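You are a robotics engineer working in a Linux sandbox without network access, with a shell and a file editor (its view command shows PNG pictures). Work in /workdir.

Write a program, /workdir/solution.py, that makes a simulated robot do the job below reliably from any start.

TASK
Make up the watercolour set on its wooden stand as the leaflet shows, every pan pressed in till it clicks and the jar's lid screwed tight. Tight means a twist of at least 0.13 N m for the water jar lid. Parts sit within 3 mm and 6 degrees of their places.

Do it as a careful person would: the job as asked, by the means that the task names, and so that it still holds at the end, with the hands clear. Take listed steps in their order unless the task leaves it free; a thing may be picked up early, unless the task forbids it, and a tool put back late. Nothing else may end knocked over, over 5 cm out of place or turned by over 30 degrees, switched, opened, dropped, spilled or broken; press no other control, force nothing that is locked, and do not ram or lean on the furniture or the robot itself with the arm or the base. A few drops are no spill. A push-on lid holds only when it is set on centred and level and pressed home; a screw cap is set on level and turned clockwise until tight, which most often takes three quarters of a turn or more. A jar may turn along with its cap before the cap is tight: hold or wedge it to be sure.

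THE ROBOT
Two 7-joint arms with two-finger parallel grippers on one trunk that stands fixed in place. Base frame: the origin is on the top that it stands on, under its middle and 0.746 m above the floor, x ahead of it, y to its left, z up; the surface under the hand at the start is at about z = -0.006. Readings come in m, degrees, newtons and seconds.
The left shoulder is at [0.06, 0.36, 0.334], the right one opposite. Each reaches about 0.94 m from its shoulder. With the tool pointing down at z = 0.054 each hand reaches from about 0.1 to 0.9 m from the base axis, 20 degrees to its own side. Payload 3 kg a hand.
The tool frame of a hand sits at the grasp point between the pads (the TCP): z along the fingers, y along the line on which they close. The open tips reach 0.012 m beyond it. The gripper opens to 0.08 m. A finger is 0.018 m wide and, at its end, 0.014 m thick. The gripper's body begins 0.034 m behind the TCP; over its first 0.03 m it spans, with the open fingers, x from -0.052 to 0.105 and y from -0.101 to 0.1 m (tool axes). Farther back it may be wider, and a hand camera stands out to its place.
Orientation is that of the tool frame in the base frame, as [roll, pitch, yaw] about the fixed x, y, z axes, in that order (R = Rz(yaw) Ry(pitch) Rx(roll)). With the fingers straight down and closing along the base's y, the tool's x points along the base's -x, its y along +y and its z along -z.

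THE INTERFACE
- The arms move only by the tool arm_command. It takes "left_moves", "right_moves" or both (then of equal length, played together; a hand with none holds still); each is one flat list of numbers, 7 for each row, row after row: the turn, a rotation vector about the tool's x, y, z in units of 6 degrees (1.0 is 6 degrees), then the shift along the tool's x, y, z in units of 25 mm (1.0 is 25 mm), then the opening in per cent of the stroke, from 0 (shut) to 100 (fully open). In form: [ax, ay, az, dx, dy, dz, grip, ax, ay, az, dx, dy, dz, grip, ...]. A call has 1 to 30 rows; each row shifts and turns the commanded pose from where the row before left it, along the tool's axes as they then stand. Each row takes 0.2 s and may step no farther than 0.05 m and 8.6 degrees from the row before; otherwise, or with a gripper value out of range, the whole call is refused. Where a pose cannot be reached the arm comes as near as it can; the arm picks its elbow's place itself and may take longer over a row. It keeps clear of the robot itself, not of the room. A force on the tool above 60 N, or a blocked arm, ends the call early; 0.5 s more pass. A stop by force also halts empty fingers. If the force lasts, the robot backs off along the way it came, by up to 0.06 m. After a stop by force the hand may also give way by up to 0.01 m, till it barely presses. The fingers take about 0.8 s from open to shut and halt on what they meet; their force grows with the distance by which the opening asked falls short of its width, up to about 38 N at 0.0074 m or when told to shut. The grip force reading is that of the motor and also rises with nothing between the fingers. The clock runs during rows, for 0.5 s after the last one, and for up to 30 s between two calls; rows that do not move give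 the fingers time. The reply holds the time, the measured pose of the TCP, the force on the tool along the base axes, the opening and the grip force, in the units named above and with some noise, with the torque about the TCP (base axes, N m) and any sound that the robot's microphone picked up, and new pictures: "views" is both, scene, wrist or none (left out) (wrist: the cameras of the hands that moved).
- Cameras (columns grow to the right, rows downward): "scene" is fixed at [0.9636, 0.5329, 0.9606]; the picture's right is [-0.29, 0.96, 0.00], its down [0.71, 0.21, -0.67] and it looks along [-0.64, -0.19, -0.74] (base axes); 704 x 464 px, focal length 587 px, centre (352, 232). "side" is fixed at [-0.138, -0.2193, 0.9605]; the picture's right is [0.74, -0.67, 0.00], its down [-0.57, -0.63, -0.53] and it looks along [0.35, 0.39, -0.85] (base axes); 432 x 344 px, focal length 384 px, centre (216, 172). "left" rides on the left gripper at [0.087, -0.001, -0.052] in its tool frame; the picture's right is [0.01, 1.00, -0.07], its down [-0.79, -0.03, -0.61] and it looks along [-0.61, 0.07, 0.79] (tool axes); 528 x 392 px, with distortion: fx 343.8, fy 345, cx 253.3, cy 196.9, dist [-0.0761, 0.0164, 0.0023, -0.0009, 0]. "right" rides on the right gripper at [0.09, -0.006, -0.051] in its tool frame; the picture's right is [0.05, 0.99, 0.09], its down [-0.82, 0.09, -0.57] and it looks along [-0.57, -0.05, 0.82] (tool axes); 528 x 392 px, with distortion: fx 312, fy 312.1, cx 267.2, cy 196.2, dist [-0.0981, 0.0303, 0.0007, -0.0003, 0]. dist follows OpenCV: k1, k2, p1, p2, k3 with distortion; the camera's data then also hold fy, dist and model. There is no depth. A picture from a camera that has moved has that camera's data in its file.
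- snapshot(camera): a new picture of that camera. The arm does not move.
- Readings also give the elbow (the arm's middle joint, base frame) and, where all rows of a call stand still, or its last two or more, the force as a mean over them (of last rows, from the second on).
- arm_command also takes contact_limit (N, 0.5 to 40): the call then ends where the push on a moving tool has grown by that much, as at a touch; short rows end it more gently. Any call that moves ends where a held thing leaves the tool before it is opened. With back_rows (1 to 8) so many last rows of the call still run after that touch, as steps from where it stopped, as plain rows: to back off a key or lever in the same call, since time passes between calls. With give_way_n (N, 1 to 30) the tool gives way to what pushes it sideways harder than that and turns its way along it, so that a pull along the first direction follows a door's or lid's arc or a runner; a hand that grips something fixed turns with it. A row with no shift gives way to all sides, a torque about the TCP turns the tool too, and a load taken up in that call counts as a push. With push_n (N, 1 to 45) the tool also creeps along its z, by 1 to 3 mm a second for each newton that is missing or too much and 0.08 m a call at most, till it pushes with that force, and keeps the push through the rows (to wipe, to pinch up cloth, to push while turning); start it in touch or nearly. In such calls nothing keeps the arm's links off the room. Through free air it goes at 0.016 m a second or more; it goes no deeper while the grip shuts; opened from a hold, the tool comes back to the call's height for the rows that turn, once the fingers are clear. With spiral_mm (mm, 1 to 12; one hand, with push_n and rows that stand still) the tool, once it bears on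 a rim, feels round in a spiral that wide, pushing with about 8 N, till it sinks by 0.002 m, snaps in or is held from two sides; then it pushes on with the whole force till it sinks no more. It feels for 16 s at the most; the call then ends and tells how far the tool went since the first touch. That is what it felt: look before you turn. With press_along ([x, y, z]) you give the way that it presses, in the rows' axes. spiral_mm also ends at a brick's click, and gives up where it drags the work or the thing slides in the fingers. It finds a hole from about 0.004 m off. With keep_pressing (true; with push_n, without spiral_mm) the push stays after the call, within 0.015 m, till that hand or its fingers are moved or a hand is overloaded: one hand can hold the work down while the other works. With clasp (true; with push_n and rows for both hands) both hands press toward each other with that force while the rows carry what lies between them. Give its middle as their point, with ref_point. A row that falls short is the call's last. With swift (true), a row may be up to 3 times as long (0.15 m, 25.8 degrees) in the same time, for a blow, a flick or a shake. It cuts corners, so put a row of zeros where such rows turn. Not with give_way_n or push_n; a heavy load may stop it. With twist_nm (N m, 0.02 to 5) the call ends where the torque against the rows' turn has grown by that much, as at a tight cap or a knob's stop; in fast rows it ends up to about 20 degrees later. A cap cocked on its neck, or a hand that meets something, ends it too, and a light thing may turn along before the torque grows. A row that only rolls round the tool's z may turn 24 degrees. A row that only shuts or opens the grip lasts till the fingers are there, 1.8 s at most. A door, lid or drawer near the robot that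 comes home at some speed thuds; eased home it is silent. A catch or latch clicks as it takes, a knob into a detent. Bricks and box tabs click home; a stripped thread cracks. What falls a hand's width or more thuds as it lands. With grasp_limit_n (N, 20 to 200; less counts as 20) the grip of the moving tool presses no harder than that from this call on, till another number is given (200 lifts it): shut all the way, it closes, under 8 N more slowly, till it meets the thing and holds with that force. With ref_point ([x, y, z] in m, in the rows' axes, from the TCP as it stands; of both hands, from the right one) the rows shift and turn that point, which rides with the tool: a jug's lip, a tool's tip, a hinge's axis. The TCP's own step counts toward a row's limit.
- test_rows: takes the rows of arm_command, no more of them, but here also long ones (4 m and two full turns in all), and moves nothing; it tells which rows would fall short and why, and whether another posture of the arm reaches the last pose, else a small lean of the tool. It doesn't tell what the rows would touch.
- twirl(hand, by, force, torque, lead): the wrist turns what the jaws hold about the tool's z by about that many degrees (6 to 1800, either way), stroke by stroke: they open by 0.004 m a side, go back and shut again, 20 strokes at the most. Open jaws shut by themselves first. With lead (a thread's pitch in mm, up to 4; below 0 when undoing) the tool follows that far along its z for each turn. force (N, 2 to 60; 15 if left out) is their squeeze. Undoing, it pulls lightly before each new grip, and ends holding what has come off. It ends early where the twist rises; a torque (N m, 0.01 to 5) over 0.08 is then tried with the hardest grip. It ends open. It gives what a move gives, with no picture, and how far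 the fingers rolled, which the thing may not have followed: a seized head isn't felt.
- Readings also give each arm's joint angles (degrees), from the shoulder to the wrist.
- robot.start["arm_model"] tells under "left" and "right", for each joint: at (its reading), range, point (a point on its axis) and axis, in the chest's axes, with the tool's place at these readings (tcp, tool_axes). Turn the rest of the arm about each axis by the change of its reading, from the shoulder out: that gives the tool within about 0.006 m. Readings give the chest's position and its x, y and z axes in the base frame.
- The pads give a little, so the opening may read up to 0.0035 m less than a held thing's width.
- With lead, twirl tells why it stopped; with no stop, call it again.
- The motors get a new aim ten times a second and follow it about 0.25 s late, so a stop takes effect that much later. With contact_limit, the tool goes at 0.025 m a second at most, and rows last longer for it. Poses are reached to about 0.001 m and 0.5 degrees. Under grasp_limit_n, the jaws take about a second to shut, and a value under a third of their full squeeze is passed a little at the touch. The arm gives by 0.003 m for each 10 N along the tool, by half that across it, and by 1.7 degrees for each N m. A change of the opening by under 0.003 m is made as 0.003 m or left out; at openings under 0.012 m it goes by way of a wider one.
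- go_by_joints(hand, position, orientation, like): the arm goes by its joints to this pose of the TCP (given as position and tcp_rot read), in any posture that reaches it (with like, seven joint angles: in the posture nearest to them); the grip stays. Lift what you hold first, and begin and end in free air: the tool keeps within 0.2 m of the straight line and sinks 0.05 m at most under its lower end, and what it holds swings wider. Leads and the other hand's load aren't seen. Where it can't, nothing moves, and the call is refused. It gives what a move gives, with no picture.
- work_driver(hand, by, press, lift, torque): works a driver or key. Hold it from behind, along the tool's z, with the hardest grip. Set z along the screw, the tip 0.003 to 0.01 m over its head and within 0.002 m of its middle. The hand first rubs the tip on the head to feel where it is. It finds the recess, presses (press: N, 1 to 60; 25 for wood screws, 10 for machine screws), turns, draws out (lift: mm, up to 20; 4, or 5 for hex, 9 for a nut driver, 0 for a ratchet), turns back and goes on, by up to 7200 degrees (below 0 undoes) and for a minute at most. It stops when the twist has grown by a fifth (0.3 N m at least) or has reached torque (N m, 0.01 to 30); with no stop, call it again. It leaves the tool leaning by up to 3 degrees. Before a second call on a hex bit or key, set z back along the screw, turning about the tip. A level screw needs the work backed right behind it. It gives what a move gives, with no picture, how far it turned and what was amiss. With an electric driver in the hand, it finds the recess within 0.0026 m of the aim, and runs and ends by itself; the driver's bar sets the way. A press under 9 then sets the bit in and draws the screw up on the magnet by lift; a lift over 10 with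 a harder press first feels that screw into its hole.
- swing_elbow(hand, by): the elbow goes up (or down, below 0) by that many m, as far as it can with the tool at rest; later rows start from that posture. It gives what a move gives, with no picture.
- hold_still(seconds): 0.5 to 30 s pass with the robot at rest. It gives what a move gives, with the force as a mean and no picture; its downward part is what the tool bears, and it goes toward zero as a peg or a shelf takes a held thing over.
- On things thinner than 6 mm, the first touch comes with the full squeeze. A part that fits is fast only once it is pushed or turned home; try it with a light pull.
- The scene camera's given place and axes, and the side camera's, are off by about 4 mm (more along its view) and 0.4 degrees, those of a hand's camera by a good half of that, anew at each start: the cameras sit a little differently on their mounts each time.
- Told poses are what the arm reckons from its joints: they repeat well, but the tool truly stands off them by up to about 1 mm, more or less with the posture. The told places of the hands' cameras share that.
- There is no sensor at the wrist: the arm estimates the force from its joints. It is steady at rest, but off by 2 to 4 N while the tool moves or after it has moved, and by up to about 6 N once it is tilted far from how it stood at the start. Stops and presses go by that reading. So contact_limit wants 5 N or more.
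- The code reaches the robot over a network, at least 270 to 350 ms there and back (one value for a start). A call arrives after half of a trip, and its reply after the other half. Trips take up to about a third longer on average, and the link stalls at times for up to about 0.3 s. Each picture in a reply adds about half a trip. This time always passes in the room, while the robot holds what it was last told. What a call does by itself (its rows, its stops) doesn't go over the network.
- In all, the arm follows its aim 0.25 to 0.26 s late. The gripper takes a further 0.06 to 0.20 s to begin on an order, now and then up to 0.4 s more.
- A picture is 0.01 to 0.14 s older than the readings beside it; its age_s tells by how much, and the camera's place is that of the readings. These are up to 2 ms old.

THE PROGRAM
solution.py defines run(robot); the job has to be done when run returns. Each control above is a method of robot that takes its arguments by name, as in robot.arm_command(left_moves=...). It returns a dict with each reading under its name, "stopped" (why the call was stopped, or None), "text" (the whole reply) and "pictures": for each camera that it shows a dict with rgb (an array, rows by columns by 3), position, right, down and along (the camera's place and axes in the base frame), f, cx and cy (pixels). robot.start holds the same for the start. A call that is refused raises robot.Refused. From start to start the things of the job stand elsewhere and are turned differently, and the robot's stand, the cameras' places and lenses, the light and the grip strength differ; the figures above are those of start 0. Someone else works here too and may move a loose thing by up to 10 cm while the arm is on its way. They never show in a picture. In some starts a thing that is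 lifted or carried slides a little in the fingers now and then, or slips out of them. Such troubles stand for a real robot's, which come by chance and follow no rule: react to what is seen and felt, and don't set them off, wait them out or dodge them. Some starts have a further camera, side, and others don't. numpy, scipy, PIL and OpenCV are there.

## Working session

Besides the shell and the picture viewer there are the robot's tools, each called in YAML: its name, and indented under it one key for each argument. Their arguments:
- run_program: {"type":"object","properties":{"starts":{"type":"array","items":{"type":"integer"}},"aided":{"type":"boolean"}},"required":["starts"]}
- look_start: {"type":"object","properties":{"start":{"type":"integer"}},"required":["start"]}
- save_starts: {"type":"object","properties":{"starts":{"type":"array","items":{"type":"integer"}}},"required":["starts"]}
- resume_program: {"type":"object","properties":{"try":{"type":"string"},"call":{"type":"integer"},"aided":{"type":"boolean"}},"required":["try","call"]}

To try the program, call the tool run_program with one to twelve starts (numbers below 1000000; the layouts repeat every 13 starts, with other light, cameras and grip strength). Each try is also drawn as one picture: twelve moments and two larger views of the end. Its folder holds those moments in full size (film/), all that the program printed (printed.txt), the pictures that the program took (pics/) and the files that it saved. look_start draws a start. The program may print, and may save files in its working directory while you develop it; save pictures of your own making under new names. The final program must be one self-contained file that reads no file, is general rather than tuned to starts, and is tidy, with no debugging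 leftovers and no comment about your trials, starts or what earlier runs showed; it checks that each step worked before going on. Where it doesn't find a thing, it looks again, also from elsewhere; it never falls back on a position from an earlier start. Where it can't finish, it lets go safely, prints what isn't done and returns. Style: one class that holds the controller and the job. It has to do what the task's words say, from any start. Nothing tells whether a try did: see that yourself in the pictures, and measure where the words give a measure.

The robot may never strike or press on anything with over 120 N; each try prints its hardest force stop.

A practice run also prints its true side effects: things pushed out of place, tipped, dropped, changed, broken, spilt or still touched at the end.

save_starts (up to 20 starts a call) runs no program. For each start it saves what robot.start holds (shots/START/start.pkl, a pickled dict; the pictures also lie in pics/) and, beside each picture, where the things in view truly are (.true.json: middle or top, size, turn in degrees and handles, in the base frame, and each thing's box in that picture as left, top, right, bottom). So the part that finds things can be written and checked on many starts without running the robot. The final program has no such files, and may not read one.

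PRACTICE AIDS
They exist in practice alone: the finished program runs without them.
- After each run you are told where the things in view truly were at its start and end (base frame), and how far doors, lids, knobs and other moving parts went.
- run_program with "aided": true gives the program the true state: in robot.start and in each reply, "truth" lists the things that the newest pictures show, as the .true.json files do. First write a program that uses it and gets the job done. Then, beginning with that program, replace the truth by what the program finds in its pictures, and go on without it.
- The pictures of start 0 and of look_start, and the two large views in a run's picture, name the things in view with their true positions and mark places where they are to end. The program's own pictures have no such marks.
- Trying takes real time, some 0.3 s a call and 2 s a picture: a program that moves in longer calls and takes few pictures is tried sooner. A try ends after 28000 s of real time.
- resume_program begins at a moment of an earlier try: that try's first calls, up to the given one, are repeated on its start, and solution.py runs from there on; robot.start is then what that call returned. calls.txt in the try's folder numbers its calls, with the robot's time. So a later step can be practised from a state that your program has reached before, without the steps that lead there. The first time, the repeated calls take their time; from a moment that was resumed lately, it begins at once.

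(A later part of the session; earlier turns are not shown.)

```bash
cd /workdir && cat src/30* src/40*
```

```text
# ---------------------------------------------------------------- pictures and edge models

# An edge model has one row for each sample: its point, the edge's direction, the normal of the face that shows it,
# the direction of its brighter side (or zeros), and how far a round shaft's outline lies beside the point.
POINT, TANGENT, FACING, BRIGHT, BULGE = slice(0, 3), slice(3, 6), slice(6, 9), slice(9, 12), slice(12, 13)
ANY, UP, DOWN, INWARD, OUTWARD = (0, 0, 0), (0, 0, 1), (0, 0, -1), (-1, 0, 0), (1, 0, 0)


def edge(start, end, count, bright=ANY, facing=UP, bulge=0.0):
    way = np.subtract(end, start)
    shares = 0.06 + 0.88 * (np.arange(count) + 0.5) / count
    return np.array([np.r_[start + share * way, way / norm(way), facing, bright, bulge] for share in shares])


def moved(pose, edges):
    """The edge model in another frame; the pose may also scale it."""
    size = norm(pose[:3, X])
    directions = edges[:, 3:12].reshape(-1, 3, 3) @ pose[:3, :3].T / size
    return np.c_[apply(pose, edges[:, POINT]), directions.reshape(-1, 9), edges[:, BULGE] * size]


def rectangle(pose, length, width, spacing, bright=ANY, facing=UP):
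    """A rectangle's edges in the pose's xy plane."""
    return moved(pose, np.vstack([
        moved(turn(Z, angle), edge((a / 2, -b / 2, 0), (a / 2, b / 2, 0), int(b / spacing) + 1, bright, facing))
        for angle, a, b in ((0, length, width), (90, width, length), (180, length, width), (270, width, length))]))


def circle(pose, radius, count, bright=ANY, facing=UP):
    sample = edge((radius, -1, 0), (radius, 1, 0), 1, bright, facing)
    return np.vstack([moved(pose @ turn(Z, 360 * i / count), sample) for i in range(count)])


def posts(length, width, low, high, count):
    """The upright edges of a box, once for each face that shows them."""
    return np.vstack([edge((x * length / 2, y * width / 2, low), (x * length / 2, y * width / 2, high), count, ANY, facing)
                      for x in (-1, 1) for y in (-1, 1) for facing in ((x, 0, 0), (0, y, 0))])


def shaft(height, profile, spacing):
    """The outline of a round shaft along x, with a profile of (x, radius) pairs."""
    xs, radii = np.transpose(profile)
    return np.vstack([edge((x - 1, 0, height), (x + 1, 0, height), 1, ANY, ANY, sign * np.interp(x, xs, radii))
                      for x in np.arange(xs[0] + 2, xs[-1], spacing) for sign in (-1, 1)])


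def scaling(size):
    return np.diag([size, size, size, 1.0])


def box_corners(low, high):
    return np.array([(x, y, z) for x in (low[X], high[X]) for y in (low[Y], high[Y]) for z in (low[Z], high[Z])], float)


def make_picture(data, side, tool, opening, mount):
    """A hand camera's picture with its pose (eye) and a mask of what the fingers leave free."""
    told = shift(*np.multiply(data['position'], 1000))
    told[:3, :3] = Rotation.from_matrix(np.transpose([data['right'], data['down'], data['along']])).as_matrix()
    rgb = np.asarray(data['rgb'], np.float32)
    picture = Record(rgb=rgb, side=side, tool=tool, told=told, eye=told @ mount, free=np.zeros(rgb.shape[:2], np.uint8),
                     focal=np.array([data['f'], data.get('fy', data['f'])]), centre=np.array([data['cx'], data['cy']]),
                     dist=data.get('dist', np.zeros(5)))
    picture.free[3:-3, 3:-3] = 1
    inner = opening / 2
    for sign in (-1, 1):
        knuckle = box_corners((-10, inner, -10), (10, inner + 15, -8))
        for end in (box_corners((-9, inner, 0), (9, inner + 14, 12)), box_corners((-11, inner, -40), (11, inner + 28, -34))):
            cover(picture, apply(tool, np.vstack([knuckle, end]) * [1, sign, 1]))
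    return picture


def to_pixels(picture, points):
    """Pixels of points given in the camera's frame; those far outside its view come out negative."""
    depth = np.maximum(points[..., Z], 1e-3)
    x, y = points[..., X] / depth, points[..., Y] / depth
    k1, k2, p1, p2, k3 = picture.dist
    r = np.minimum(x * x + y * y, 2.5)
    grow = 1 + r * (k1 + r * (k2 + r * k3))
    bent = np.stack([x * grow + 2 * p1 * x * y + p2 * (r + 2 * x * x), y * grow + p1 * (r + 2 * y * y) + 2 * p2 * x * y], -1)
    return np.where(r[..., None] < 2.5, picture.centre + picture.focal * bent, -1000)


def project(picture, points):
    return to_pixels(picture, apply(inv(picture.eye), points))


def lookup(image, pixels, how=cv2.INTER_LINEAR):
    """The image's values at pixels (n, 2) or (n, m, 2); zero outside it."""
    pixels = np.asarray(pixels, np.float32)
    values = cv2.remap(image, pixels.reshape(len(pixels), -1, 2), None, how)
    return values.reshape(pixels.shape[:-1] + image.shape[2:])


def is_free(picture, pixels):
    return lookup(picture.free, pixels, cv2.INTER_NEAREST) > 0


def cover(picture, points):
    """Marks the hull of the points as hiding what lies behind it."""
    pixels = project(picture, points)
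    pixels = pixels[pixels[:, 0] > -1000]
    if len(pixels):
        hull = cv2.convexHull(np.round(pixels).astype(np.int32))
        cv2.fillConvexPoly(picture.free, hull, 0)
        cv2.polylines(picture.free, [hull], True, 0, 5)


def hidden(points, eye, solids):
    """Which of the points the solids hide from an eye."""
    if not len(solids) or not len(points):
        return np.zeros(len(points), bool)
    shares = np.linspace(0.1, 0.93, 28)[:, None, None] ** 2
    return (distances(points + shares * (eye - points), solids) < 0.5).any((0, 2))


def in_view(picture, edges, solids=()):
    """The samples of a model, given in the camera's frame, as they show: points, pixels, normals, visibility."""
    beside = np.cross(edges[:, TANGENT], edges[:, POINT])
    points = edges[:, POINT] + edges[:, BULGE] * beside / norm(beside, axis=1, keepdims=True)
    pixels = to_pixels(picture, points)
    along = to_pixels(picture, points + 0.1 * edges[:, TANGENT]) - pixels
    normals = along[:, ::-1] * [1, -1] / np.maximum(norm(along, axis=1, keepdims=True), 1e-9)
    facing = (edges[:, FACING] * points).sum(1) <= -0.25 * norm(points, axis=1) * norm(edges[:, FACING], axis=1)
    shown = facing & is_free(picture, pixels)
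    shown[shown] = ~hidden(apply(picture.eye, points[shown]), picture.eye[:3, 3], solids)
    return Record(points=points, bulge=points - edges[:, POINT], pixels=pixels, normals=normals, facing=facing, shown=shown)


def match_edges(picture, edges, reach, solids):
    """Finds for each sample the best edge within reach pixels across it."""
    view = in_view(picture, edges, solids)
    steps = np.arange(-reach - 3, reach + 3.01, 1 / 3)
    across = view.pixels[:, None] + steps[:, None] * view.normals[:, None]
    along = view.normals[:, None, ::-1] * [-1, 1]
    profile = np.mean([lookup(picture.rgb, across + offset * along) for offset in range(-2, 3)], 0)
    slope = 3 * gaussian_filter1d(profile, 2, axis=1, order=1)
    strength = norm(slope, axis=2) * np.sqrt(130 / (profile.mean(2) + 20))
    brighter = ((to_pixels(picture, view.points + 0.1 * edges[:, BRIGHT]) - view.pixels) * view.normals).sum(1)
    peaks = (strength >= np.roll(strength, 1, 1)) & (strength >= np.roll(strength, -1, 1)) & (np.abs(steps) <= reach)
    peaks &= (slope.sum(2) * np.sign(brighter)[:, None] >= 0) & is_free(picture, across)
    merit = peaks * np.sqrt(strength) * np.exp(-0.5 * (steps / reach) ** 2)
    rows, best = np.arange(len(edges)), merit.argmax(1).clip(1, len(steps) - 2)
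    before, top, after = (strength[rows, best + i] for i in (-1, 0, 1))
    offset = steps[best] + ((before - after) / np.minimum(before - 2 * top + after, -1e-6)).clip(-1, 1) / 6
    view.found = view.pixels + offset[:, None] * view.normals
    view.evidence = view.shown[:, None] * peaks * np.clip((strength - 3) / 6, 0, 1)
    view.weights = view.evidence[rows, best]
    return view


def vote(evidence, slopes):
    """The change of parameters that puts most samples on an edge, from the evidence across each and its slopes."""
    random = np.random.default_rng(0)
    draws = 1.3 * random.normal(size=(6000, slopes.shape[1]))
    fine = 1 / np.maximum(np.sqrt((slopes ** 2).mean(0)), 1.5)
    for blur in (4, 2.5, 2):
        smooth = gaussian_filter1d(evidence, blur, axis=1) * blur * 2.5
        columns = np.rint(3 * draws @ slopes.T + evidence.shape[1] // 2).astype(int).clip(0, evidence.shape[1] - 1)
        scores = smooth[np.arange(len(slopes)), columns].sum(1) - 0.005 * len(slopes) * (draws ** 2).sum(1)
        best = draws[np.argsort(-scores)[:60]]
        draws = np.vstack([best, np.repeat(best, 25, 0) + 0.7 * fine * random.normal(size=(1500, len(fine)))])
    return best[0]


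def fit_edges(pictures, place, spread, reaches, solids=(), voting=False):
    """Fits parameters, each starting at zero and known to within its spread, so that a model meets the edges.

    place(parameters, picture) gives the model in that camera's frame. Edges are looked for within each of the reaches
    in turn; with voting, the first one is searched as a whole. The result holds the parameters, the share of the shown
    samples that lie on an edge (quality), and the number and the share of the samples that show.
    """
    spread = np.asarray(spread, float)
    values = np.zeros(len(spread))

    def misses(values):
        parts = []
        for picture, view in zip(pictures, views):
            points = place(values * spread, picture)[:, POINT] + view.bulge
            parts.append(((to_pixels(picture, points) - view.found) * view.normals).sum(1))
        return np.concatenate(parts)[shown]

    for reach in reaches:
        views = [match_edges(picture, place(values * spread, picture), reach, solids) for picture in pictures]
        shown = np.concatenate([view.shown for view in views])
        if not shown.any():
            return Record(values=0 * spread, count=0, shown=0.0, quality=0.0)
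        weights = np.concatenate([view.weights for view in views])[shown]
        start = misses(values)
        slopes = np.transpose([(misses(values + 1e-3 * unit) - start) / 1e-3 for unit in np.eye(len(values))])
        if voting:
            values, voting = vote(np.vstack([view.evidence for view in views])[shown], slopes), False
            continue
        change = np.zeros(len(values))
        for tolerance in np.geomspace(reach, max(reach / 6, 0.4), 5):
            trust = weights / (1 + ((start + slopes @ change) / tolerance) ** 2) / 0.6 ** 2
            change = -np.linalg.solve((slopes.T * trust) @ slopes + np.eye(len(values)), (slopes.T * trust) @ start + values)
        values = values + change
    leeway = np.maximum(170 / np.concatenate([view.points[:, Z] for view in views])[shown], 1)
    return Record(values=values * spread, count=shown.sum(), shown=shown.sum() / sum(view.facing.sum() for view in views),
                  quality=np.mean(weights * (np.abs(misses(values)) < leeway)))


def plane_view(picture, plane, half, step):
    """The picture laid flat on a plane, half (x, y) around its origin: the colours, and where they are valid."""
    xs, ys = (np.arange(-int(extent / step), int(extent / step) + 1) * step for extent in half)
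    grid = np.stack([*np.meshgrid(xs, ys), np.zeros((len(ys), len(xs)))], -1)
    pixels = project(picture, grid @ plane[:3, :3].T + plane[:3, 3])
    return lookup(picture.rgb, pixels), is_free(picture, pixels)


def scan(picture, outline, plane, half, step, angles, count):
    """The poses on a plane at which a flat outline fits the picture's edges best, as (score, pose) pairs."""
    margin = int(norm(outline[:, :2], axis=1).max() / step) + 2
    colours, valid = plane_view(picture, plane, np.add(half, margin * step), step)
    colours = cv2.GaussianBlur(np.sqrt(colours + 20), (0, 0), 0.8)
    across, down = (cv2.Sobel(colours, -1, i, 1 - i, scale=1 / 8) for i in (1, 0))
    energy = (across ** 2 + down ** 2).sum(2) + 0.25 ** 2
    valid = cv2.erode(valid.astype(np.uint8), np.ones((5, 5), np.uint8))
    straight, slanted = valid * (across ** 2 - down ** 2).sum(2) / energy, valid * 2 * (across * down).sum(2) / energy
    maps = [(-np.cos(twice) * straight - np.sin(twice) * slanted).astype(np.float32)
            for twice in np.arange(24) * np.pi / 12]
    rows, columns = np.subtract(valid.shape, 2 * margin)
    best, best_angle = np.zeros((2, rows, columns), np.float32)
    for angle in angles:
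        score = np.zeros_like(best)
        for x, y, _, tx, ty in moved(turn(Z, angle), outline)[:, :5]:
            row, column = margin + round(y / step), margin + round(x / step)
            score += maps[round(np.arctan2(ty, tx) / np.pi * 24) % 24][row:row + rows, column:column + columns]
        best_angle[score > best] = angle
        best = np.maximum(best, score)
    peaks = np.argwhere((best == cv2.dilate(best, np.ones((7, 7), np.uint8))) & (best > 0.25 * len(outline)))
    return [(best[row, column] / len(outline),
             plane @ shift((column - columns // 2) * step, (row - rows // 2) * step) @ turn(Z, float(best_angle[row, column])))
            for row, column in sorted(peaks, key=lambda peak: -best[tuple(peak)])[:count]]


def colours_at(picture, points, solids=()):
    """The colours at those of the points that show."""
    pixels = project(picture, points)
    return lookup(picture.rgb, pixels)[is_free(picture, pixels) & ~hidden(points, picture.eye[:3, 3], solids)]


# ---------------------------------------------------------------- the set, at its nominal size

# The stand's frame lies in the middle of its top face: x toward the dishes' end, y toward the brush rests.
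BOARD, BOARD_HEIGHT, WELL_DEPTH = (310, 200), 17.0, 5.0
PAN_WELLS = [[(-132 + 26.5 * i, y) for i in range(6)] for y in (-12, -68)]  # in the order of the leaflet's steps
PAN_ORDER = [1, 5, 0, 2, 3, 4, *range(6, 12)]  # the two by the rests are held by their long sides, so they go in first
ERASER_WELL, DISH_WELLS, JAR_WELL = (50, -40), [(116, -67), (116, -5)], (116, 63)
NOTCHES, NOTCH_FLOOR = [(-60, 82.5), (-60, 57), (-60, 31.5)], 8.0
RESTS, REST_HALF = [(-110, 57.2, 7), (-10, 57.2, 7)], (4, 38.8, 7)
STAND_EDGES = np.vstack(
    [rectangle(shift(*well), 21.8, 32.8, 8, OUTWARD) for row in PAN_WELLS for well in row]
    + [circle(shift(*well), 24.6, 24, OUTWARD) for well in DISH_WELLS]
    + [rectangle(shift(*ERASER_WELL), 23.2, 53.2, 7, OUTWARD), rectangle(shift(*JAR_WELL), 43.1, 43.1, 7, OUTWARD),
       rectangle(np.eye(4), *BOARD, 9)])
TRAY_FLOOR, RACK_FLOOR = 7.0, 15.0
LID_FLOOR, LID_TRAVEL, LID_PITCH = 36.2, 5.5, 3.0  # where the lid meets the thread, and how it goes down from there
TABLE_TINT = (0.97, 1.0, 1.03)

# The easel's frame lies on the table under the middle of the leaflet's lower edge.
SHEET_SIZE, SHEET = (411, 294), shift(z=6) @ turn(X, 60) @ shift(y=147)
PLAN = SHEET @ shift(123.3, -84.8) @ scaling(134 / BOARD[X])  # the stand's frame in the drawing "from above"
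PLAN_EDGES = rectangle(np.eye(4), *BOARD, 15, OUTWARD)
EASEL_EDGES = np.vstack([rectangle(SHEET, *SHEET_SIZE, 15), moved(PLAN, PLAN_EDGES)])


def spots(xs, ys, z):
    return np.array([(x, y, z) for x in xs for y in ys], float)


def find_stand(pictures):
    """The stand's pose and its size against the nominal one, or None."""
    guesses = []
    for picture in pictures:
        eye = picture.eye
        plane = shift(*(eye[:3, 3] + eye[:3, Z] * (BOARD_HEIGHT - 5 - eye[Z, 3]) / eye[Z, Z]))
        for size in (0.95, 1.0, 1.05, 1.1):
            outline = moved(scaling(size), STAND_EDGES[1::4])
            guesses += [(score, pose, size, picture)
                        for score, pose in scan(picture, outline, plane, (330, 330), 4, range(0, 360, 3), 1)]
    for _, pose, size, picture in sorted(guesses, key=lambda guess: -guess[0])[:6]:
        for shown, spread, reaches in (([picture], [6, 6, 0.1, 0, 0, 2, 0.03], (6, 4, 2)),
                                       (pictures, [6, 6, 8, 0, 0, 2, 0.03], (5, 4, 3))):
            fit = fit_edges(shown, lambda v, p: moved(inv(p.eye) @ pose @ to_pose(v) @ scaling(size + v[6]), STAND_EDGES),
                            spread, reaches)
            pose, size = pose @ to_pose(fit.values), size + fit.values[6]
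            if len(shown) == 1 and fit.quality < 0.65:
                break
        else:
            return pose, size
    return None


def find_easel(pictures, stand, table):
    """The easel's pose (with its size), looked for behind the stand by the leaflet's white margin, or None."""
    margin, beyond = (rectangle(SHEET, SHEET_SIZE[X] + more, SHEET_SIZE[Y] + more, 45)[:, POINT] for more in (-16, 20))
    beyond = np.vstack([beyond[beyond[:, Z] < 200], apply(PLAN, spots((-145, 30, 80), (-40, 15), 0))])
    behind = shift(z=table - stand[Z, 3]) @ stand
    places = np.concatenate([behind @ shift(x, y) @ turn(Z, np.arange(-27, 28, 3))
                             for x in range(-220, 201, 12) for y in range(100, 370, 10)])

    def whiteness(points):
        total, count = 0, 3
        for picture in pictures:
            pixels = project(picture, points)
            total += lookup((np.clip(picture.rgb.min(2) / 200, 0, 1) - 0.7) * picture.free, pixels).sum(1)
            count += is_free(picture, pixels).sum(1)
        return total / count

    fits = []
    for size in (0.88, 0.95, 1.02, 1.09, 1.16):
        guesses = places @ scaling(size)
        for pose in guesses[np.argsort(whiteness(apply(guesses, beyond)) - whiteness(apply(guesses, margin)))[:4]]:
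            fit = fit_edges(pictures, lambda v, p: moved(inv(p.eye) @ pose @ to_pose(v) @ scaling(1 + v[6]), EASEL_EDGES),
                            [10, 10, 1, 0.3, 0, 3, 0.03], (12, 8, 5, 3, 2))
            fits.append((fit.quality, pose @ to_pose(fit.values) @ scaling(1 + fit.values[6])))
    quality, pose = max(fits, key=lambda fit: fit[0])
    return pose if quality > 0.4 else None
```

```bash
cd /workdir && cat src/45* src/50*
```

```text
# ---------------------------------------------------------------- the loose parts

SQUARELY, ALL_ROUND = range(0, 360, 90), range(0, 360, 18)
LEANS = (0, 12, -12, 24, 36, -24, 47, -32, 53, 60, 70)


def make_hold(tips, headings, leans=LEANS, cost=0.0, width=None, roll=0, short=0.0):
    """A way to hold a part: with the fingertips at that height, at any of the headings and leans.

    Width is that of a place narrower than the part; short is how far above its seat the part may be let go.
    """
    return Record(tips=tips, turns=[(heading, lean) for lean in leans for heading in headings],
                  cost=cost, width=width, roll=roll, short=short)


def make_kind(name, extent, outline, foot, edges, paint, symmetry, holds, floor=0.0):
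    """A kind of part, described standing on z = 0 and kept in a frame at its middle.

    Its top's outline and its foot serve to find it, the edges to locate it from close by and the paint spots to
    tell its colour. It is the same again after a turn by symmetry, and it starts on a floor that high above the table.
    """
    middle = shift(z=-extent[Z] / 2)
    return Record(name=name, half=np.divide(extent, 2), outline=moved(middle, outline), paint=apply(middle, paint),
                  contour=moved(middle, np.vstack([outline] + foot)), edges=moved(middle, np.vstack(edges)),
                  symmetry=symmetry, round=symmetry < 90, long=extent[X] > 100, holds=holds, floor=floor,
                  fallen=False, colour=None)


def make_stick(name, profile, paint_end):
    """A pencil or brush along x, with a profile of (x, radius) pairs; it is painted from its butt to paint_end."""
    (butt, butt_radius), shape = profile[0], shaft(4.5, profile, 2)
    shape = shape[(shape[:, X] > paint_end) | (np.arange(len(shape)) % 6 < 2)]
    ends = [edge((x, -2, z), (x, 2, z), 3) for x, z in ((butt, butt_radius + 4), (paint_end, 8.6))]
    holds = [make_hold(0.5, (0, 180), LEANS[:5], abs(roll) / 10, roll=roll) for roll in (0, 8, -8, 16, -16)]
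    return make_kind(name, (184, 9, 9), np.vstack([edge((-75, y, 4.5), (75, y, 4.5), 16) for y in (-4.5, 4.5)]), [],
                     [shape] + ends, spots(np.arange(butt + 2, paint_end - 1, 2.5), (-1.5, 1.5), 4.5), 360, holds, RACK_FLOOR)


def make_fallen(name, extent, symmetry, marks=(), paint_xs=(-4, 0, 4), neck=0.0, colour=None):
    """A box-shaped part that has fallen on its head or on its side, with its top and any neck toward x."""
    length, width, height = np.subtract(extent, (neck, 0, 0))
    top = rectangle(shift(-neck / 2, z=height), length, width, 3, ANY, SKYLINE)
    foot = rectangle(shift(-neck / 2, z=0.5), length, width, 4, ANY, OUTWARD)
    sides = moved(shift(-neck / 2), posts(length, width, 2, height - 2, int(height / 7)))
    kind = make_kind(name, extent, top, [foot], [top, foot, sides, *marks], spots(paint_xs, np.arange(-2, 3) * width / 6, height),
                     symmetry, [make_hold(height / 3, SQUARELY, LEANS[:9])])
    kind.fallen, kind.colour = True, colour
    return kind


SKYLINE = (-0.9, 0, 0.44)  # the facing of a top edge that only shows against the background
PAN_SHELL = [rectangle(shift(z=13.6), 21.3, 32.4, 2.5, INWARD), rectangle(shift(z=0.8), 21, 32, 4, ANY, OUTWARD),
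             posts(21, 32, 2, 12, 2)]
PAN_PAINT = [rectangle(shift(z=14.2), 18.6, 29.8, 4, OUTWARD, (0.7, 0, 0.7)),
             rectangle(shift(z=5.3), 21.3, 32.4, 4, DOWN, OUTWARD)]
PAN, PALE_PAN = (make_kind(
    'pan', (21, 32, 14.5), rectangle(shift(z=14), 20, 31, 4, ANY, SKYLINE),
    [rectangle(shift(z=5.3), 21.3, 32.4, 4, ANY, OUTWARD)], edges,
    spots((-6, 0, 6), range(-10, 11, 5), 14.3), 180, [make_hold(6.5, SQUARELY, LEANS[:7]), make_hold(10.5, (90, 270), LEANS[:7], 3, short=4.5)],
    TRAY_FLOOR) for edges in (PAN_SHELL + PAN_PAINT, PAN_SHELL))
ERASER = make_kind(
    'eraser', (22, 52, 16), rectangle(shift(z=15.3), 21.5, 51.5, 4), [],
    [rectangle(shift(z=15.3), 21.5, 51.5, 3), rectangle(shift(z=0.8), 22, 52, 4, ANY, OUTWARD), posts(21.5, 51.5, 2, 14, 2)],
    spots((-6, 0, 6), range(-21, 22, 7), 16), 180, [make_hold(6.5, SQUARELY)])
DISH = make_kind(
    'dish', (48.2, 48.2, 18), circle(shift(z=17.6), 24.2, 40, INWARD), [],
    [circle(shift(z=17.6), 24, 48), circle(shift(z=17.8), 20.9, 36, OUTWARD, OUTWARD),
     circle(shift(z=0.5), 23.1, 36, ANY, OUTWARD)],
    spots(range(-14, 15, 7), range(-14, 15, 7), 17), 18, [make_hold(7, ALL_ROUND)])
JAR = make_kind(
    'jar', (42.2, 42.2, 45), rectangle(shift(z=34.7), 42.2, 42.2, 5, ANY, SKYLINE),
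    [rectangle(shift(z=0.5), 42, 42, 5, ANY, OUTWARD), circle(shift(z=45), 12.6, 20, OUTWARD)],
    [rectangle(shift(z=34.7), 42.2, 42.2, 5), circle(shift(z=45), 16, 24, INWARD), circle(shift(z=45), 12.6, 24, OUTWARD),
     rectangle(shift(z=0.5), 42, 42, 5, ANY, OUTWARD), posts(42, 42, 2, 33, 4)],
    np.vstack([spots((-16, 16), (-16, 16), 35), circle(shift(z=42), 16, 12)[:, POINT]]), 90,
    [make_hold(18, SQUARELY), make_hold(36.5, ALL_ROUND, cost=2, width=32)])
LID = make_kind(
    'lid', (40, 40, 12.3), circle(shift(z=12.3), 19.6, 36, ANY, SKYLINE), [circle(shift(z=0.3), 20.2, 36, DOWN, OUTWARD)],
    [circle(shift(z=12.3), 19.6, 60, ANY, SKYLINE), circle(shift(z=0.3), 20.2, 60, DOWN, OUTWARD)],
    spots(range(-12, 13, 6), range(-12, 13, 6), 12.3), 18, [make_hold(2.5, ALL_ROUND)])
PENCIL = make_stick('pencil', [(-84.8, 4.4), (67, 4.4), (87, 0.5)], 67.2)
WASH_BRUSH = make_stick('wash brush', [(-88, 2.6), (-62, 4.5), (55, 4.5), (74, 3.5), (81, 4.4), (95, 0.5)], 54.5)
ROUND_BRUSH = make_stick('round brush', [(-88, 2.6), (-62, 4.4), (55, 4.4), (72, 2.5), (78, 2.9), (89, 0.5)], 54.5)
FALLEN = [
    *(make_fallen('pan', (14, width, height), 360, [edge((-1.7, -width / 2, height), (-1.7, width / 2, height), 8, INWARD)],
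                  (0.6, 2, 3.4)) for width, height in ((32.2, 21.2), (21.2, 32.2))),
    make_fallen('pan', (21, 32, 14.5), 180, colour='white'),
    make_fallen('eraser', (16, 52, 22), 180), make_fallen('eraser', (16, 22, 52), 180),
    make_fallen('jar', (45, 42.2, 42.2), 360, [shaft(21.1, [(13, 16), (22.5, 16)], 1.5),
                                              circle(shift(22.5, z=21.1) @ turn(Y, 90), 16, 36, ANY, OUTWARD)], (-16, -5, 6), 10.3)]

COLOURS = {
    'white': (205, 204, 198), 'yellow': (205, 182, 25), 'orange': (215, 105, 30), 'red': (175, 28, 34),
    'pink': (212, 135, 175), 'green': (35, 135, 45), 'blue': (30, 55, 165), 'grey': (130, 130, 134),
    'purple': (98, 45, 150), 'brown': (105, 56, 36), 'teal': (20, 142, 140), 'black': (32, 32, 35),
    'pale pink': (205, 165, 155), 'light blue': (140, 175, 190)}
PRINTED = {  # the pans' colours on the leaflet, against a brightness of 100 for the wood around them
    'white': (201, 189, 171), 'yellow': (201, 141, 29), 'orange': (203, 74, 34), 'red': (151, 27, 39),
    'pink': (203, 87, 117), 'green': (35, 83, 30), 'blue': (32, 48, 127), 'grey': (91, 87, 83),
    'purple': (68, 38, 100), 'brown': (78, 38, 30), 'teal': (28, 105, 93), 'black': (28, 25, 23)}
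STICKS = {'yellow': PENCIL, 'blue': WASH_BRUSH, 'red': ROUND_BRUSH}


def resized(kind, size):
    changes = {name: moved(scaling(size), getattr(kind, name)) for name in ('outline', 'contour', 'edges')}
    changes.update({name: getattr(kind, name) * size for name in ('half', 'paint', 'floor')})
    return Record(**{**vars(kind), **changes})


def fit_pose(pictures, edges, pose, spread, solids=()):
    """Fits a model's pose, known to within a spread of shifts and turns along its own axes."""
    distance = min(norm(picture.eye[:3, 3] - pose[:3, 3]) for picture in pictures)
    reach = int(min(900 * max(spread[:3]) / distance, 60)) + 4
    fit = fit_edges(pictures, lambda v, p: moved(inv(p.eye) @ pose @ to_pose(v), edges), spread, (reach, 2, 2), solids, True)
    fit.pose = pose @ to_pose(fit.values)
    return fit


def locate(pictures, kind, pose, solids, tilt):
    """Fits a part's pose as lying level, unless it meets the edges clearly better with a tilt of about that much."""
    level = shift(*pose[:3, 3]) @ turn(Z, heading_of(pose))
    fit = fit_pose(pictures, kind.edges, level, (4, 3, 0, 0, 0, 2) if kind.long else (3, 3, 2, 0, 0, 4), solids)
    for start in [fit.pose] + [pose] * int(tilt_of(pose) > 1):
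        if tilt and fit.quality < 0.9 and not kind.long:
            tilted = fit_pose(pictures, kind.edges, start, (2, 2, 2.5, tilt, tilt, 3), solids)
            if tilted.quality > fit.quality + 0.06 and tilt_of(tilted.pose) > 4:
                fit = tilted
    return fit


def slide_along(picture, kind, pose):
    """A stick's pose, either way round and shifted along it, at which its outline and its paint best meet the picture."""
    poses = np.array([pose @ flip @ shift(x) for flip in turn(Z, [0, 180]) for x in range(-44, 45, 2)])
    view = match_edges(picture, np.vstack([moved(inv(picture.eye) @ pose, kind.edges) for pose in poses]), 1.3, ())
    outlined = np.where(view.shown, view.weights, 0.7).reshape(len(poses), -1)
    pixels = project(picture, apply(poses, kind.paint))
    colours = lookup(picture.rgb, pixels) + 10
    tints = colours / colours.mean(2, keepdims=True) - 1
    paint = np.median(tints, (0, 1))
    painted = np.where(is_free(picture, pixels), np.clip(tints @ paint / (0.8 * paint @ paint + 0.01), 0, 1), 0.7)
    return poses[(outlined.mean(1) + 1.5 * painted.reshape(len(poses), -1, 2).max(2).mean(1)).argmax()]


def overlap(kind, pose, other):
    return norm((inv(pose) @ other)[:2, 3] / kind.half[:2]) < 1.6


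def sightings(picture, kind, floor, count):
    """The poses at which the picture shows something like the kind's outline on a floor of that height."""
    eye, top = picture.eye, kind.outline[0, Z]
    distance = (floor + kind.half[Z] + top - eye[Z, 3]) / eye[Z, Z]
    plane = shift(*(eye[:3, 3] + eye[:3, Z] * distance)) @ turn(Z, heading_of(eye))
    angles = [0] if kind.round else np.arange(0, 180 if kind.long else kind.symmetry, min(6, 0.4 * distance / kind.half.max()))
    peaks = scan(picture, kind.outline, plane, (0.85 * distance, 0.7 * distance), distance / 280, angles, 10 * count)
    poses = [pose @ shift(z=-top) for _, pose in peaks]
    if not kind.long:
        return [pose @ flip for pose in poses[:count] for flip in turn(Z, range(0, kind.symmetry, 180))]
    poses = [pose for i, pose in enumerate(poses) if not any(overlap(kind, other, pose) for other in poses[:i])]
    fits = [fit_pose([picture], shaft(0, [(-55, 4.5), (55, 4.5)], 6), pose, (0, 3, 0, 0, 0, 2)) for pose in poses[:count]]
    return [slide_along(picture, kind, fit.pose) for fit in fits if fit.quality > 0.5]


def misfit(colours, paint, light, doubt):
    """How unlike a paint most of the colours are, allowing for sheen and for a light that is only roughly known."""
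    if not len(colours):
        return np.inf
    gain, sheen, hue = (grid.reshape(-1, 1) for grid in np.meshgrid(
        np.geomspace(0.25, 2.2, 30), np.linspace(0, 150, 11), np.radians(range(-15, 16, 5))))
    tints = Rotation.from_rotvec(hue * np.full(3, 3 ** -0.5)).apply(paint).clip(0)
    looks = np.minimum(np.hypot(gain * tints, sheen), 255)
    costs = (((colours[:, None] - looks) / (6 + 0.04 * looks.max(1, keepdims=True))) ** 2).sum(2)
    costs += ((np.log(gain / light) / doubt) ** 2 + (sheen / gain / 50) ** 2 + (hue / 0.12) ** 2).ravel()
    return np.percentile(costs.min(1), 70)


# ---------------------------------------------------------------- the job

HOVER = 100.0  # how far from a part the hand begins and ends its work on it
SURVEY = [(280, 430, 0, 25), (400, 200, 0, 5), (230, 70, -40, 20)]  # the left hand's first views: x, y, heading, lean
LET_GO = 3.5  # how much wider than a part the fingers open beside its neighbours
PRESSES, TIGHT = (26, 40, 52, 55), 0.2  # the presses on a pan in N, and the twist for the lid in N m
LIKE, SURE = 16.0, 0.5  # the greatest colour misfit and the least edge quality of a part that is recognised


def require(condition, trouble):
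    if not condition:
        raise RuntimeError(trouble)


class WatercolourJob:
    """Drives both arms, keeps track of the things on the table and does the job."""

    def __init__(self, robot):
        self.robot = robot
        self.state = dict(robot.start)
        self.sounds = []
        self.aim = {side: self.tool(side) for side in SIDES}  # the commanded poses, which rows start from
        self.opening = {side: STROKE for side in SIDES}
        self.mount = {side: np.eye(4) for side in SIDES}  # corrections to the hand cameras' told places
        self.cast = {side: np.ones(3) for side in SIDES}  # how each hand camera shows grey
        self.side = 'left'  # the arm at work
        self.stand = self.size = self.table = self.easel = None
        self.parts = []
        self.supports, self.rails = [], []  # as solids: the tray and the rack, and the rack's rails
        self.mirages = []  # places at which a part seemed to be, but was not
        self.bare_spots = []  # where parts have lain, and others can be set down
        self.balked = []  # the hands and tool poses with which something went wrong
        self.work = None  # the tool pose at which the hand is at work, for as long as it is down among the things
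        self.held = self.hold = None  # the part in the fingers and its pose in the tool frame

    # ------------------------------------------------------------ controller

    def call(self, control, **arguments):
        reply = getattr(self.robot, control)(**arguments)
        self.state.update(reply)
        self.sounds.append(str(reply.get('heard')))
        return reply

    def tool(self, side=None):
        side = side or self.side
        pose = shift(*np.multiply(self.state[side + '_position'], 1000))
        pose[:3, :3] = Rotation.from_euler('xyz', self.state[side + '_tcp_rot'], degrees=True).as_matrix()
        return pose

    def joints(self, side):
        return np.array(self.state[side + '_joint angles'], float)

    def width(self):
        return 1000 * self.state[self.side + '_gripper_width']

    def force(self):
        return np.array(self.state[self.side + '_contact_force'], float)

    def rows(self, goals, pace):
        """Rows that lead in straight lines through the goals, pace millimetres each at the most."""
        rows, here = [], self.aim[self.side]
        for goal in goals:
            start, way = here, to_vector(inv(here) @ goal)
            count = int(max(norm(way[:3]) / pace, norm(way[3:]) / 6)) + 1
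            for i in range(1, count + 1):
                step = to_vector(inv(here) @ start @ to_pose(way * i / count))
                rows += [*step[3:] / 6, *step[:3] / 25, 100 * self.opening[self.side] / STROKE]
                here = here @ to_pose(step)
        return [float(number) for number in rows]

    def glide(self, *goals, pace=20.0, **options):
        """Moves the tool in straight lines through the goals; with none, it stands still for a row."""
        goals = goals or [self.aim[self.side]]
        rows = self.rows(goals, pace)
        for first in range(0, len(rows), 7 * 30):
            reply = self.call('arm_command', **{self.side + '_moves': rows[first:first + 7 * 30]}, **options)
            if reply['stopped']:
                break
        self.aim[self.side] = self.tool() if reply['stopped'] else goals[-1]
        return reply

    def nudge(self, *goals, **options):
        """Glides through the goals, making up for how far the tool now stands off its commanded pose."""
        lag = inv(self.tool()) @ self.aim[self.side]
        return self.glide(*(goal @ lag for goal in goals), **options)

    def set_opening(self, opening):
        self.opening[self.side] = min(opening, STROKE)
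        self.glide()

    def take_picture(self):
        data = self.glide(views='wrist')['pictures'][self.side]
        return make_picture(data, self.side, self.tool(), self.width(), self.mount[self.side])

    # ------------------------------------------------------------ keeping clear

    def fixtures(self):
        solids = MAST + FEET['left'] + FEET['right']
        return solids + self.easel_solids()

    def easel_solids(self):
        if self.easel is None:
            return []
        size = norm(self.easel[:3, X])
        return [solid(self.easel @ SHEET @ scaling(1 / size) @ shift(z=-40), (*np.multiply(SHEET_SIZE, size / 2) + 4, 40))]

    def things(self, but=None):
        """The stand, the tray, the rack and the parts as solids."""
        if self.stand is None:
            return []
        solids = [solid(self.stand @ shift(z=-20), (*np.multiply(BOARD, self.size / 2), 20))] + self.supports[:1] + self.rails
        solids += [solid(self.stand @ shift(*np.multiply(rest, self.size)), np.multiply(REST_HALF, self.size)) for rest in RESTS]
        for part in self.parts:
            if part.found and part is not but:
                half = part.kind.half
                solids.append(solid(part.pose, (0, 0, half[Z]), half[X]) if part.kind.round else solid(part.pose, half))
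        return solids

    def tall_things(self, side, other_posture):
        """The mast, the easel and the other arm, which the controller gives a wide berth."""
        other = OTHER[side]
        balls = arm_balls(other, link_frames(other, other_posture))
        arm = [solid(shift(*ball), pad=radius) for ball, radius in zip(balls, ARM_RADII)]
        return MAST + padded(self.easel_solids(), 4) + padded(FEET[other], 26) + padded(arm, 20)

    def low_things(self, height=55):
        """A layer that holds what lies on the table, and the easel too for as long as that is not found."""
        return [solid(np.eye(4), (3000, 3000, 310 if self.easel is None else self.table + height))]

    def arm_gap(self, side, frames, tall):
        """The least gap between the arm in each posture and the robot or the room."""
        balls = arm_balls(side, frames)
        return np.min([clearance(balls, ARM_RADII, tall), self_clearance(balls) - 8,
                       clearance(balls[..., WRIST_BALLS, :], ARM_RADII[WRIST_BALLS], padded(FEET[side], 10)),
                       clearance(balls[..., LOWER_BALLS, :], ARM_RADII[LOWER_BALLS],
                                 padded(self.low_things(15) + self.things(), 10))], 0)

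    def best_postures(self, side, tracks):
        """For tracks of tool poses (n, k, 4, 4): the cost of each and the posture to begin it in."""
        options = postures(side, tracks)
        options = np.take_along_axis(options, np.argsort(strain(options))[..., :24, None], -2)
        costs = strain(options)
        valid = np.isfinite(costs)
        if valid.any():
            costs[valid] += crowding(self.arm_gap(side, link_frames(side, options[valid]), self.tall_things(side, PARKED)), 0, 38)
        total = costs[:, -1]
        for k in range(tracks.shape[1] - 2, -1, -1):
            steps = np.nan_to_num(np.abs(options[:, k, :, None] - options[:, k + 1, None]).max(-1))
            total = np.maximum(costs[:, k], (total[:, None] + (steps / 45) ** 2).min(-1))
        total = total + 0.2 * costs[:, 0] + np.nan_to_num(np.abs(options[:, 0] - self.joints(side)).max(-1)) / 400
        return total.min(1), options[np.arange(len(total)), 0, total.argmin(1)]

    def hand_points(self):
        """Points on the working hand and on what it holds, in the tool frame."""
        points = gripper_points(self.width())
        if self.held:
            points = np.vstack([points, apply(self.hold, box_corners(-self.held.kind.half, self.held.kind.half))])
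        return points

    def gaps(self, joints, tall):
        """For postures of the working arm: the gaps of the hand to the table's things and to the rest, and of the arm."""
        frames = link_frames(self.side, joints)
        points = apply(frames[-1], self.hand_points())
        return np.array([clearance(points, 0, self.low_things()), clearance(points, 0, tall + FEET[self.side]),
                         self.arm_gap(self.side, frames, tall)])

    def way_is_clear(self, start, end, tall):
        """Whether turning all joints evenly from one posture to the other keeps clear of everything."""
        share = np.linspace(0, 1, int(np.abs(end - start).max() / 3) + 3)[:, None]
        joints = start + share * (end - start)
        path = link_frames(self.side, joints)[-1][:, :3, 3]
        if (norm(path - path[0] - share * (path[-1] - path[0]), axis=1).max() > 180
                or path[:, Z].min() < min(path[0, Z], path[-1, Z]) - 35):
            return False
        return all(gaps.min() >= min(22, gaps[0] - 2, gaps[-1] - 2) for gaps in self.gaps(joints, tall))

    def route(self, goal, refused):
        """Postures that lead to the goal by clear joint moves, leaving out the refused moves."""
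        side = self.side
        start, tall = self.joints(side), self.tall_things(side, self.joints(OTHER[side]))
        nodes = [(swing, lean, 0, bend, 0, 180 - lean - bend, roll) for swing in range(-105, 141, 35)
                 for lean, bend in ((-55, 140), (-30, 130), (5, 100)) for roll in (-160, -50, 60)]
        for share in (0, 0.5, 1):
            near = start + share * (goal - start)
            pose = link_frames(side, near)[-1]
            aside = [shift(z=lift) @ pose for lift in (50, 120, 220, 330)] + [backed(pose, 90)]
            aside += [shift(x, y, 50) @ pose for x, y in ((-90, 0), (90, 0), (0, -90), (0, 90))]
            for options in postures(side, aside):
                costs = strain(options) + np.nan_to_num(np.abs(options - near).max(-1)) / 30
                if np.isfinite(costs.min()):
                    nodes.append(options[costs.argmin()])
        nodes = np.vstack([start, goal, np.array(nodes)[self.gaps(nodes, tall).min(0) > 25]])
        lengths = np.abs(nodes[:, None] - nodes).max(-1) + 60
        for end in refused:
            lengths[0, np.abs(nodes - end).max(-1) < 3] = 0
        clear = set()
        while True:
            before = dijkstra(lengths, indices=0, return_predecessors=True)[1]
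            require(before[1] >= 0, 'the arm has no clear way')
            chain = [1]
            while chain[0] != 0:
                chain.insert(0, before[chain[0]])
            for a, b in zip(chain, chain[1:]):
                if (a, b) not in clear and not self.way_is_clear(nodes[a], nodes[b], tall):
                    lengths[a, b] = lengths[b, a] = 0
                    break
                clear.add((a, b))
            else:
                return nodes[chain[1:]]

    def travel(self, goal):
        """Takes the arm to a posture through free air."""
        refused = []
        for _ in range(10):
            for stop in self.route(goal, refused):
                pose = link_frames(self.side, stop)[-1]
                angles = Rotation.from_matrix(pose[:3, :3]).as_euler('xyz', degrees=True)
                try:
                    reply = self.call('go_by_joints', hand=self.side, position=(pose[:3, 3] / 1000).tolist(),
                                      orientation=angles.tolist(), like=stop.tolist())
                except self.robot.Refused:
                    refused.append(stop)
                    break
                self.aim[self.side], refused = self.tool() if reply['stopped'] else pose, []
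                require(not reply['stopped'], 'the arm was stopped on its way')
            else:
                return
        raise RuntimeError('the arm refuses the way')

    def use(self, side):
        """Makes this arm the one at work; the other one goes out of its way."""
        if side != self.side:
            self.travel(PARKED)
            self.side = side
```

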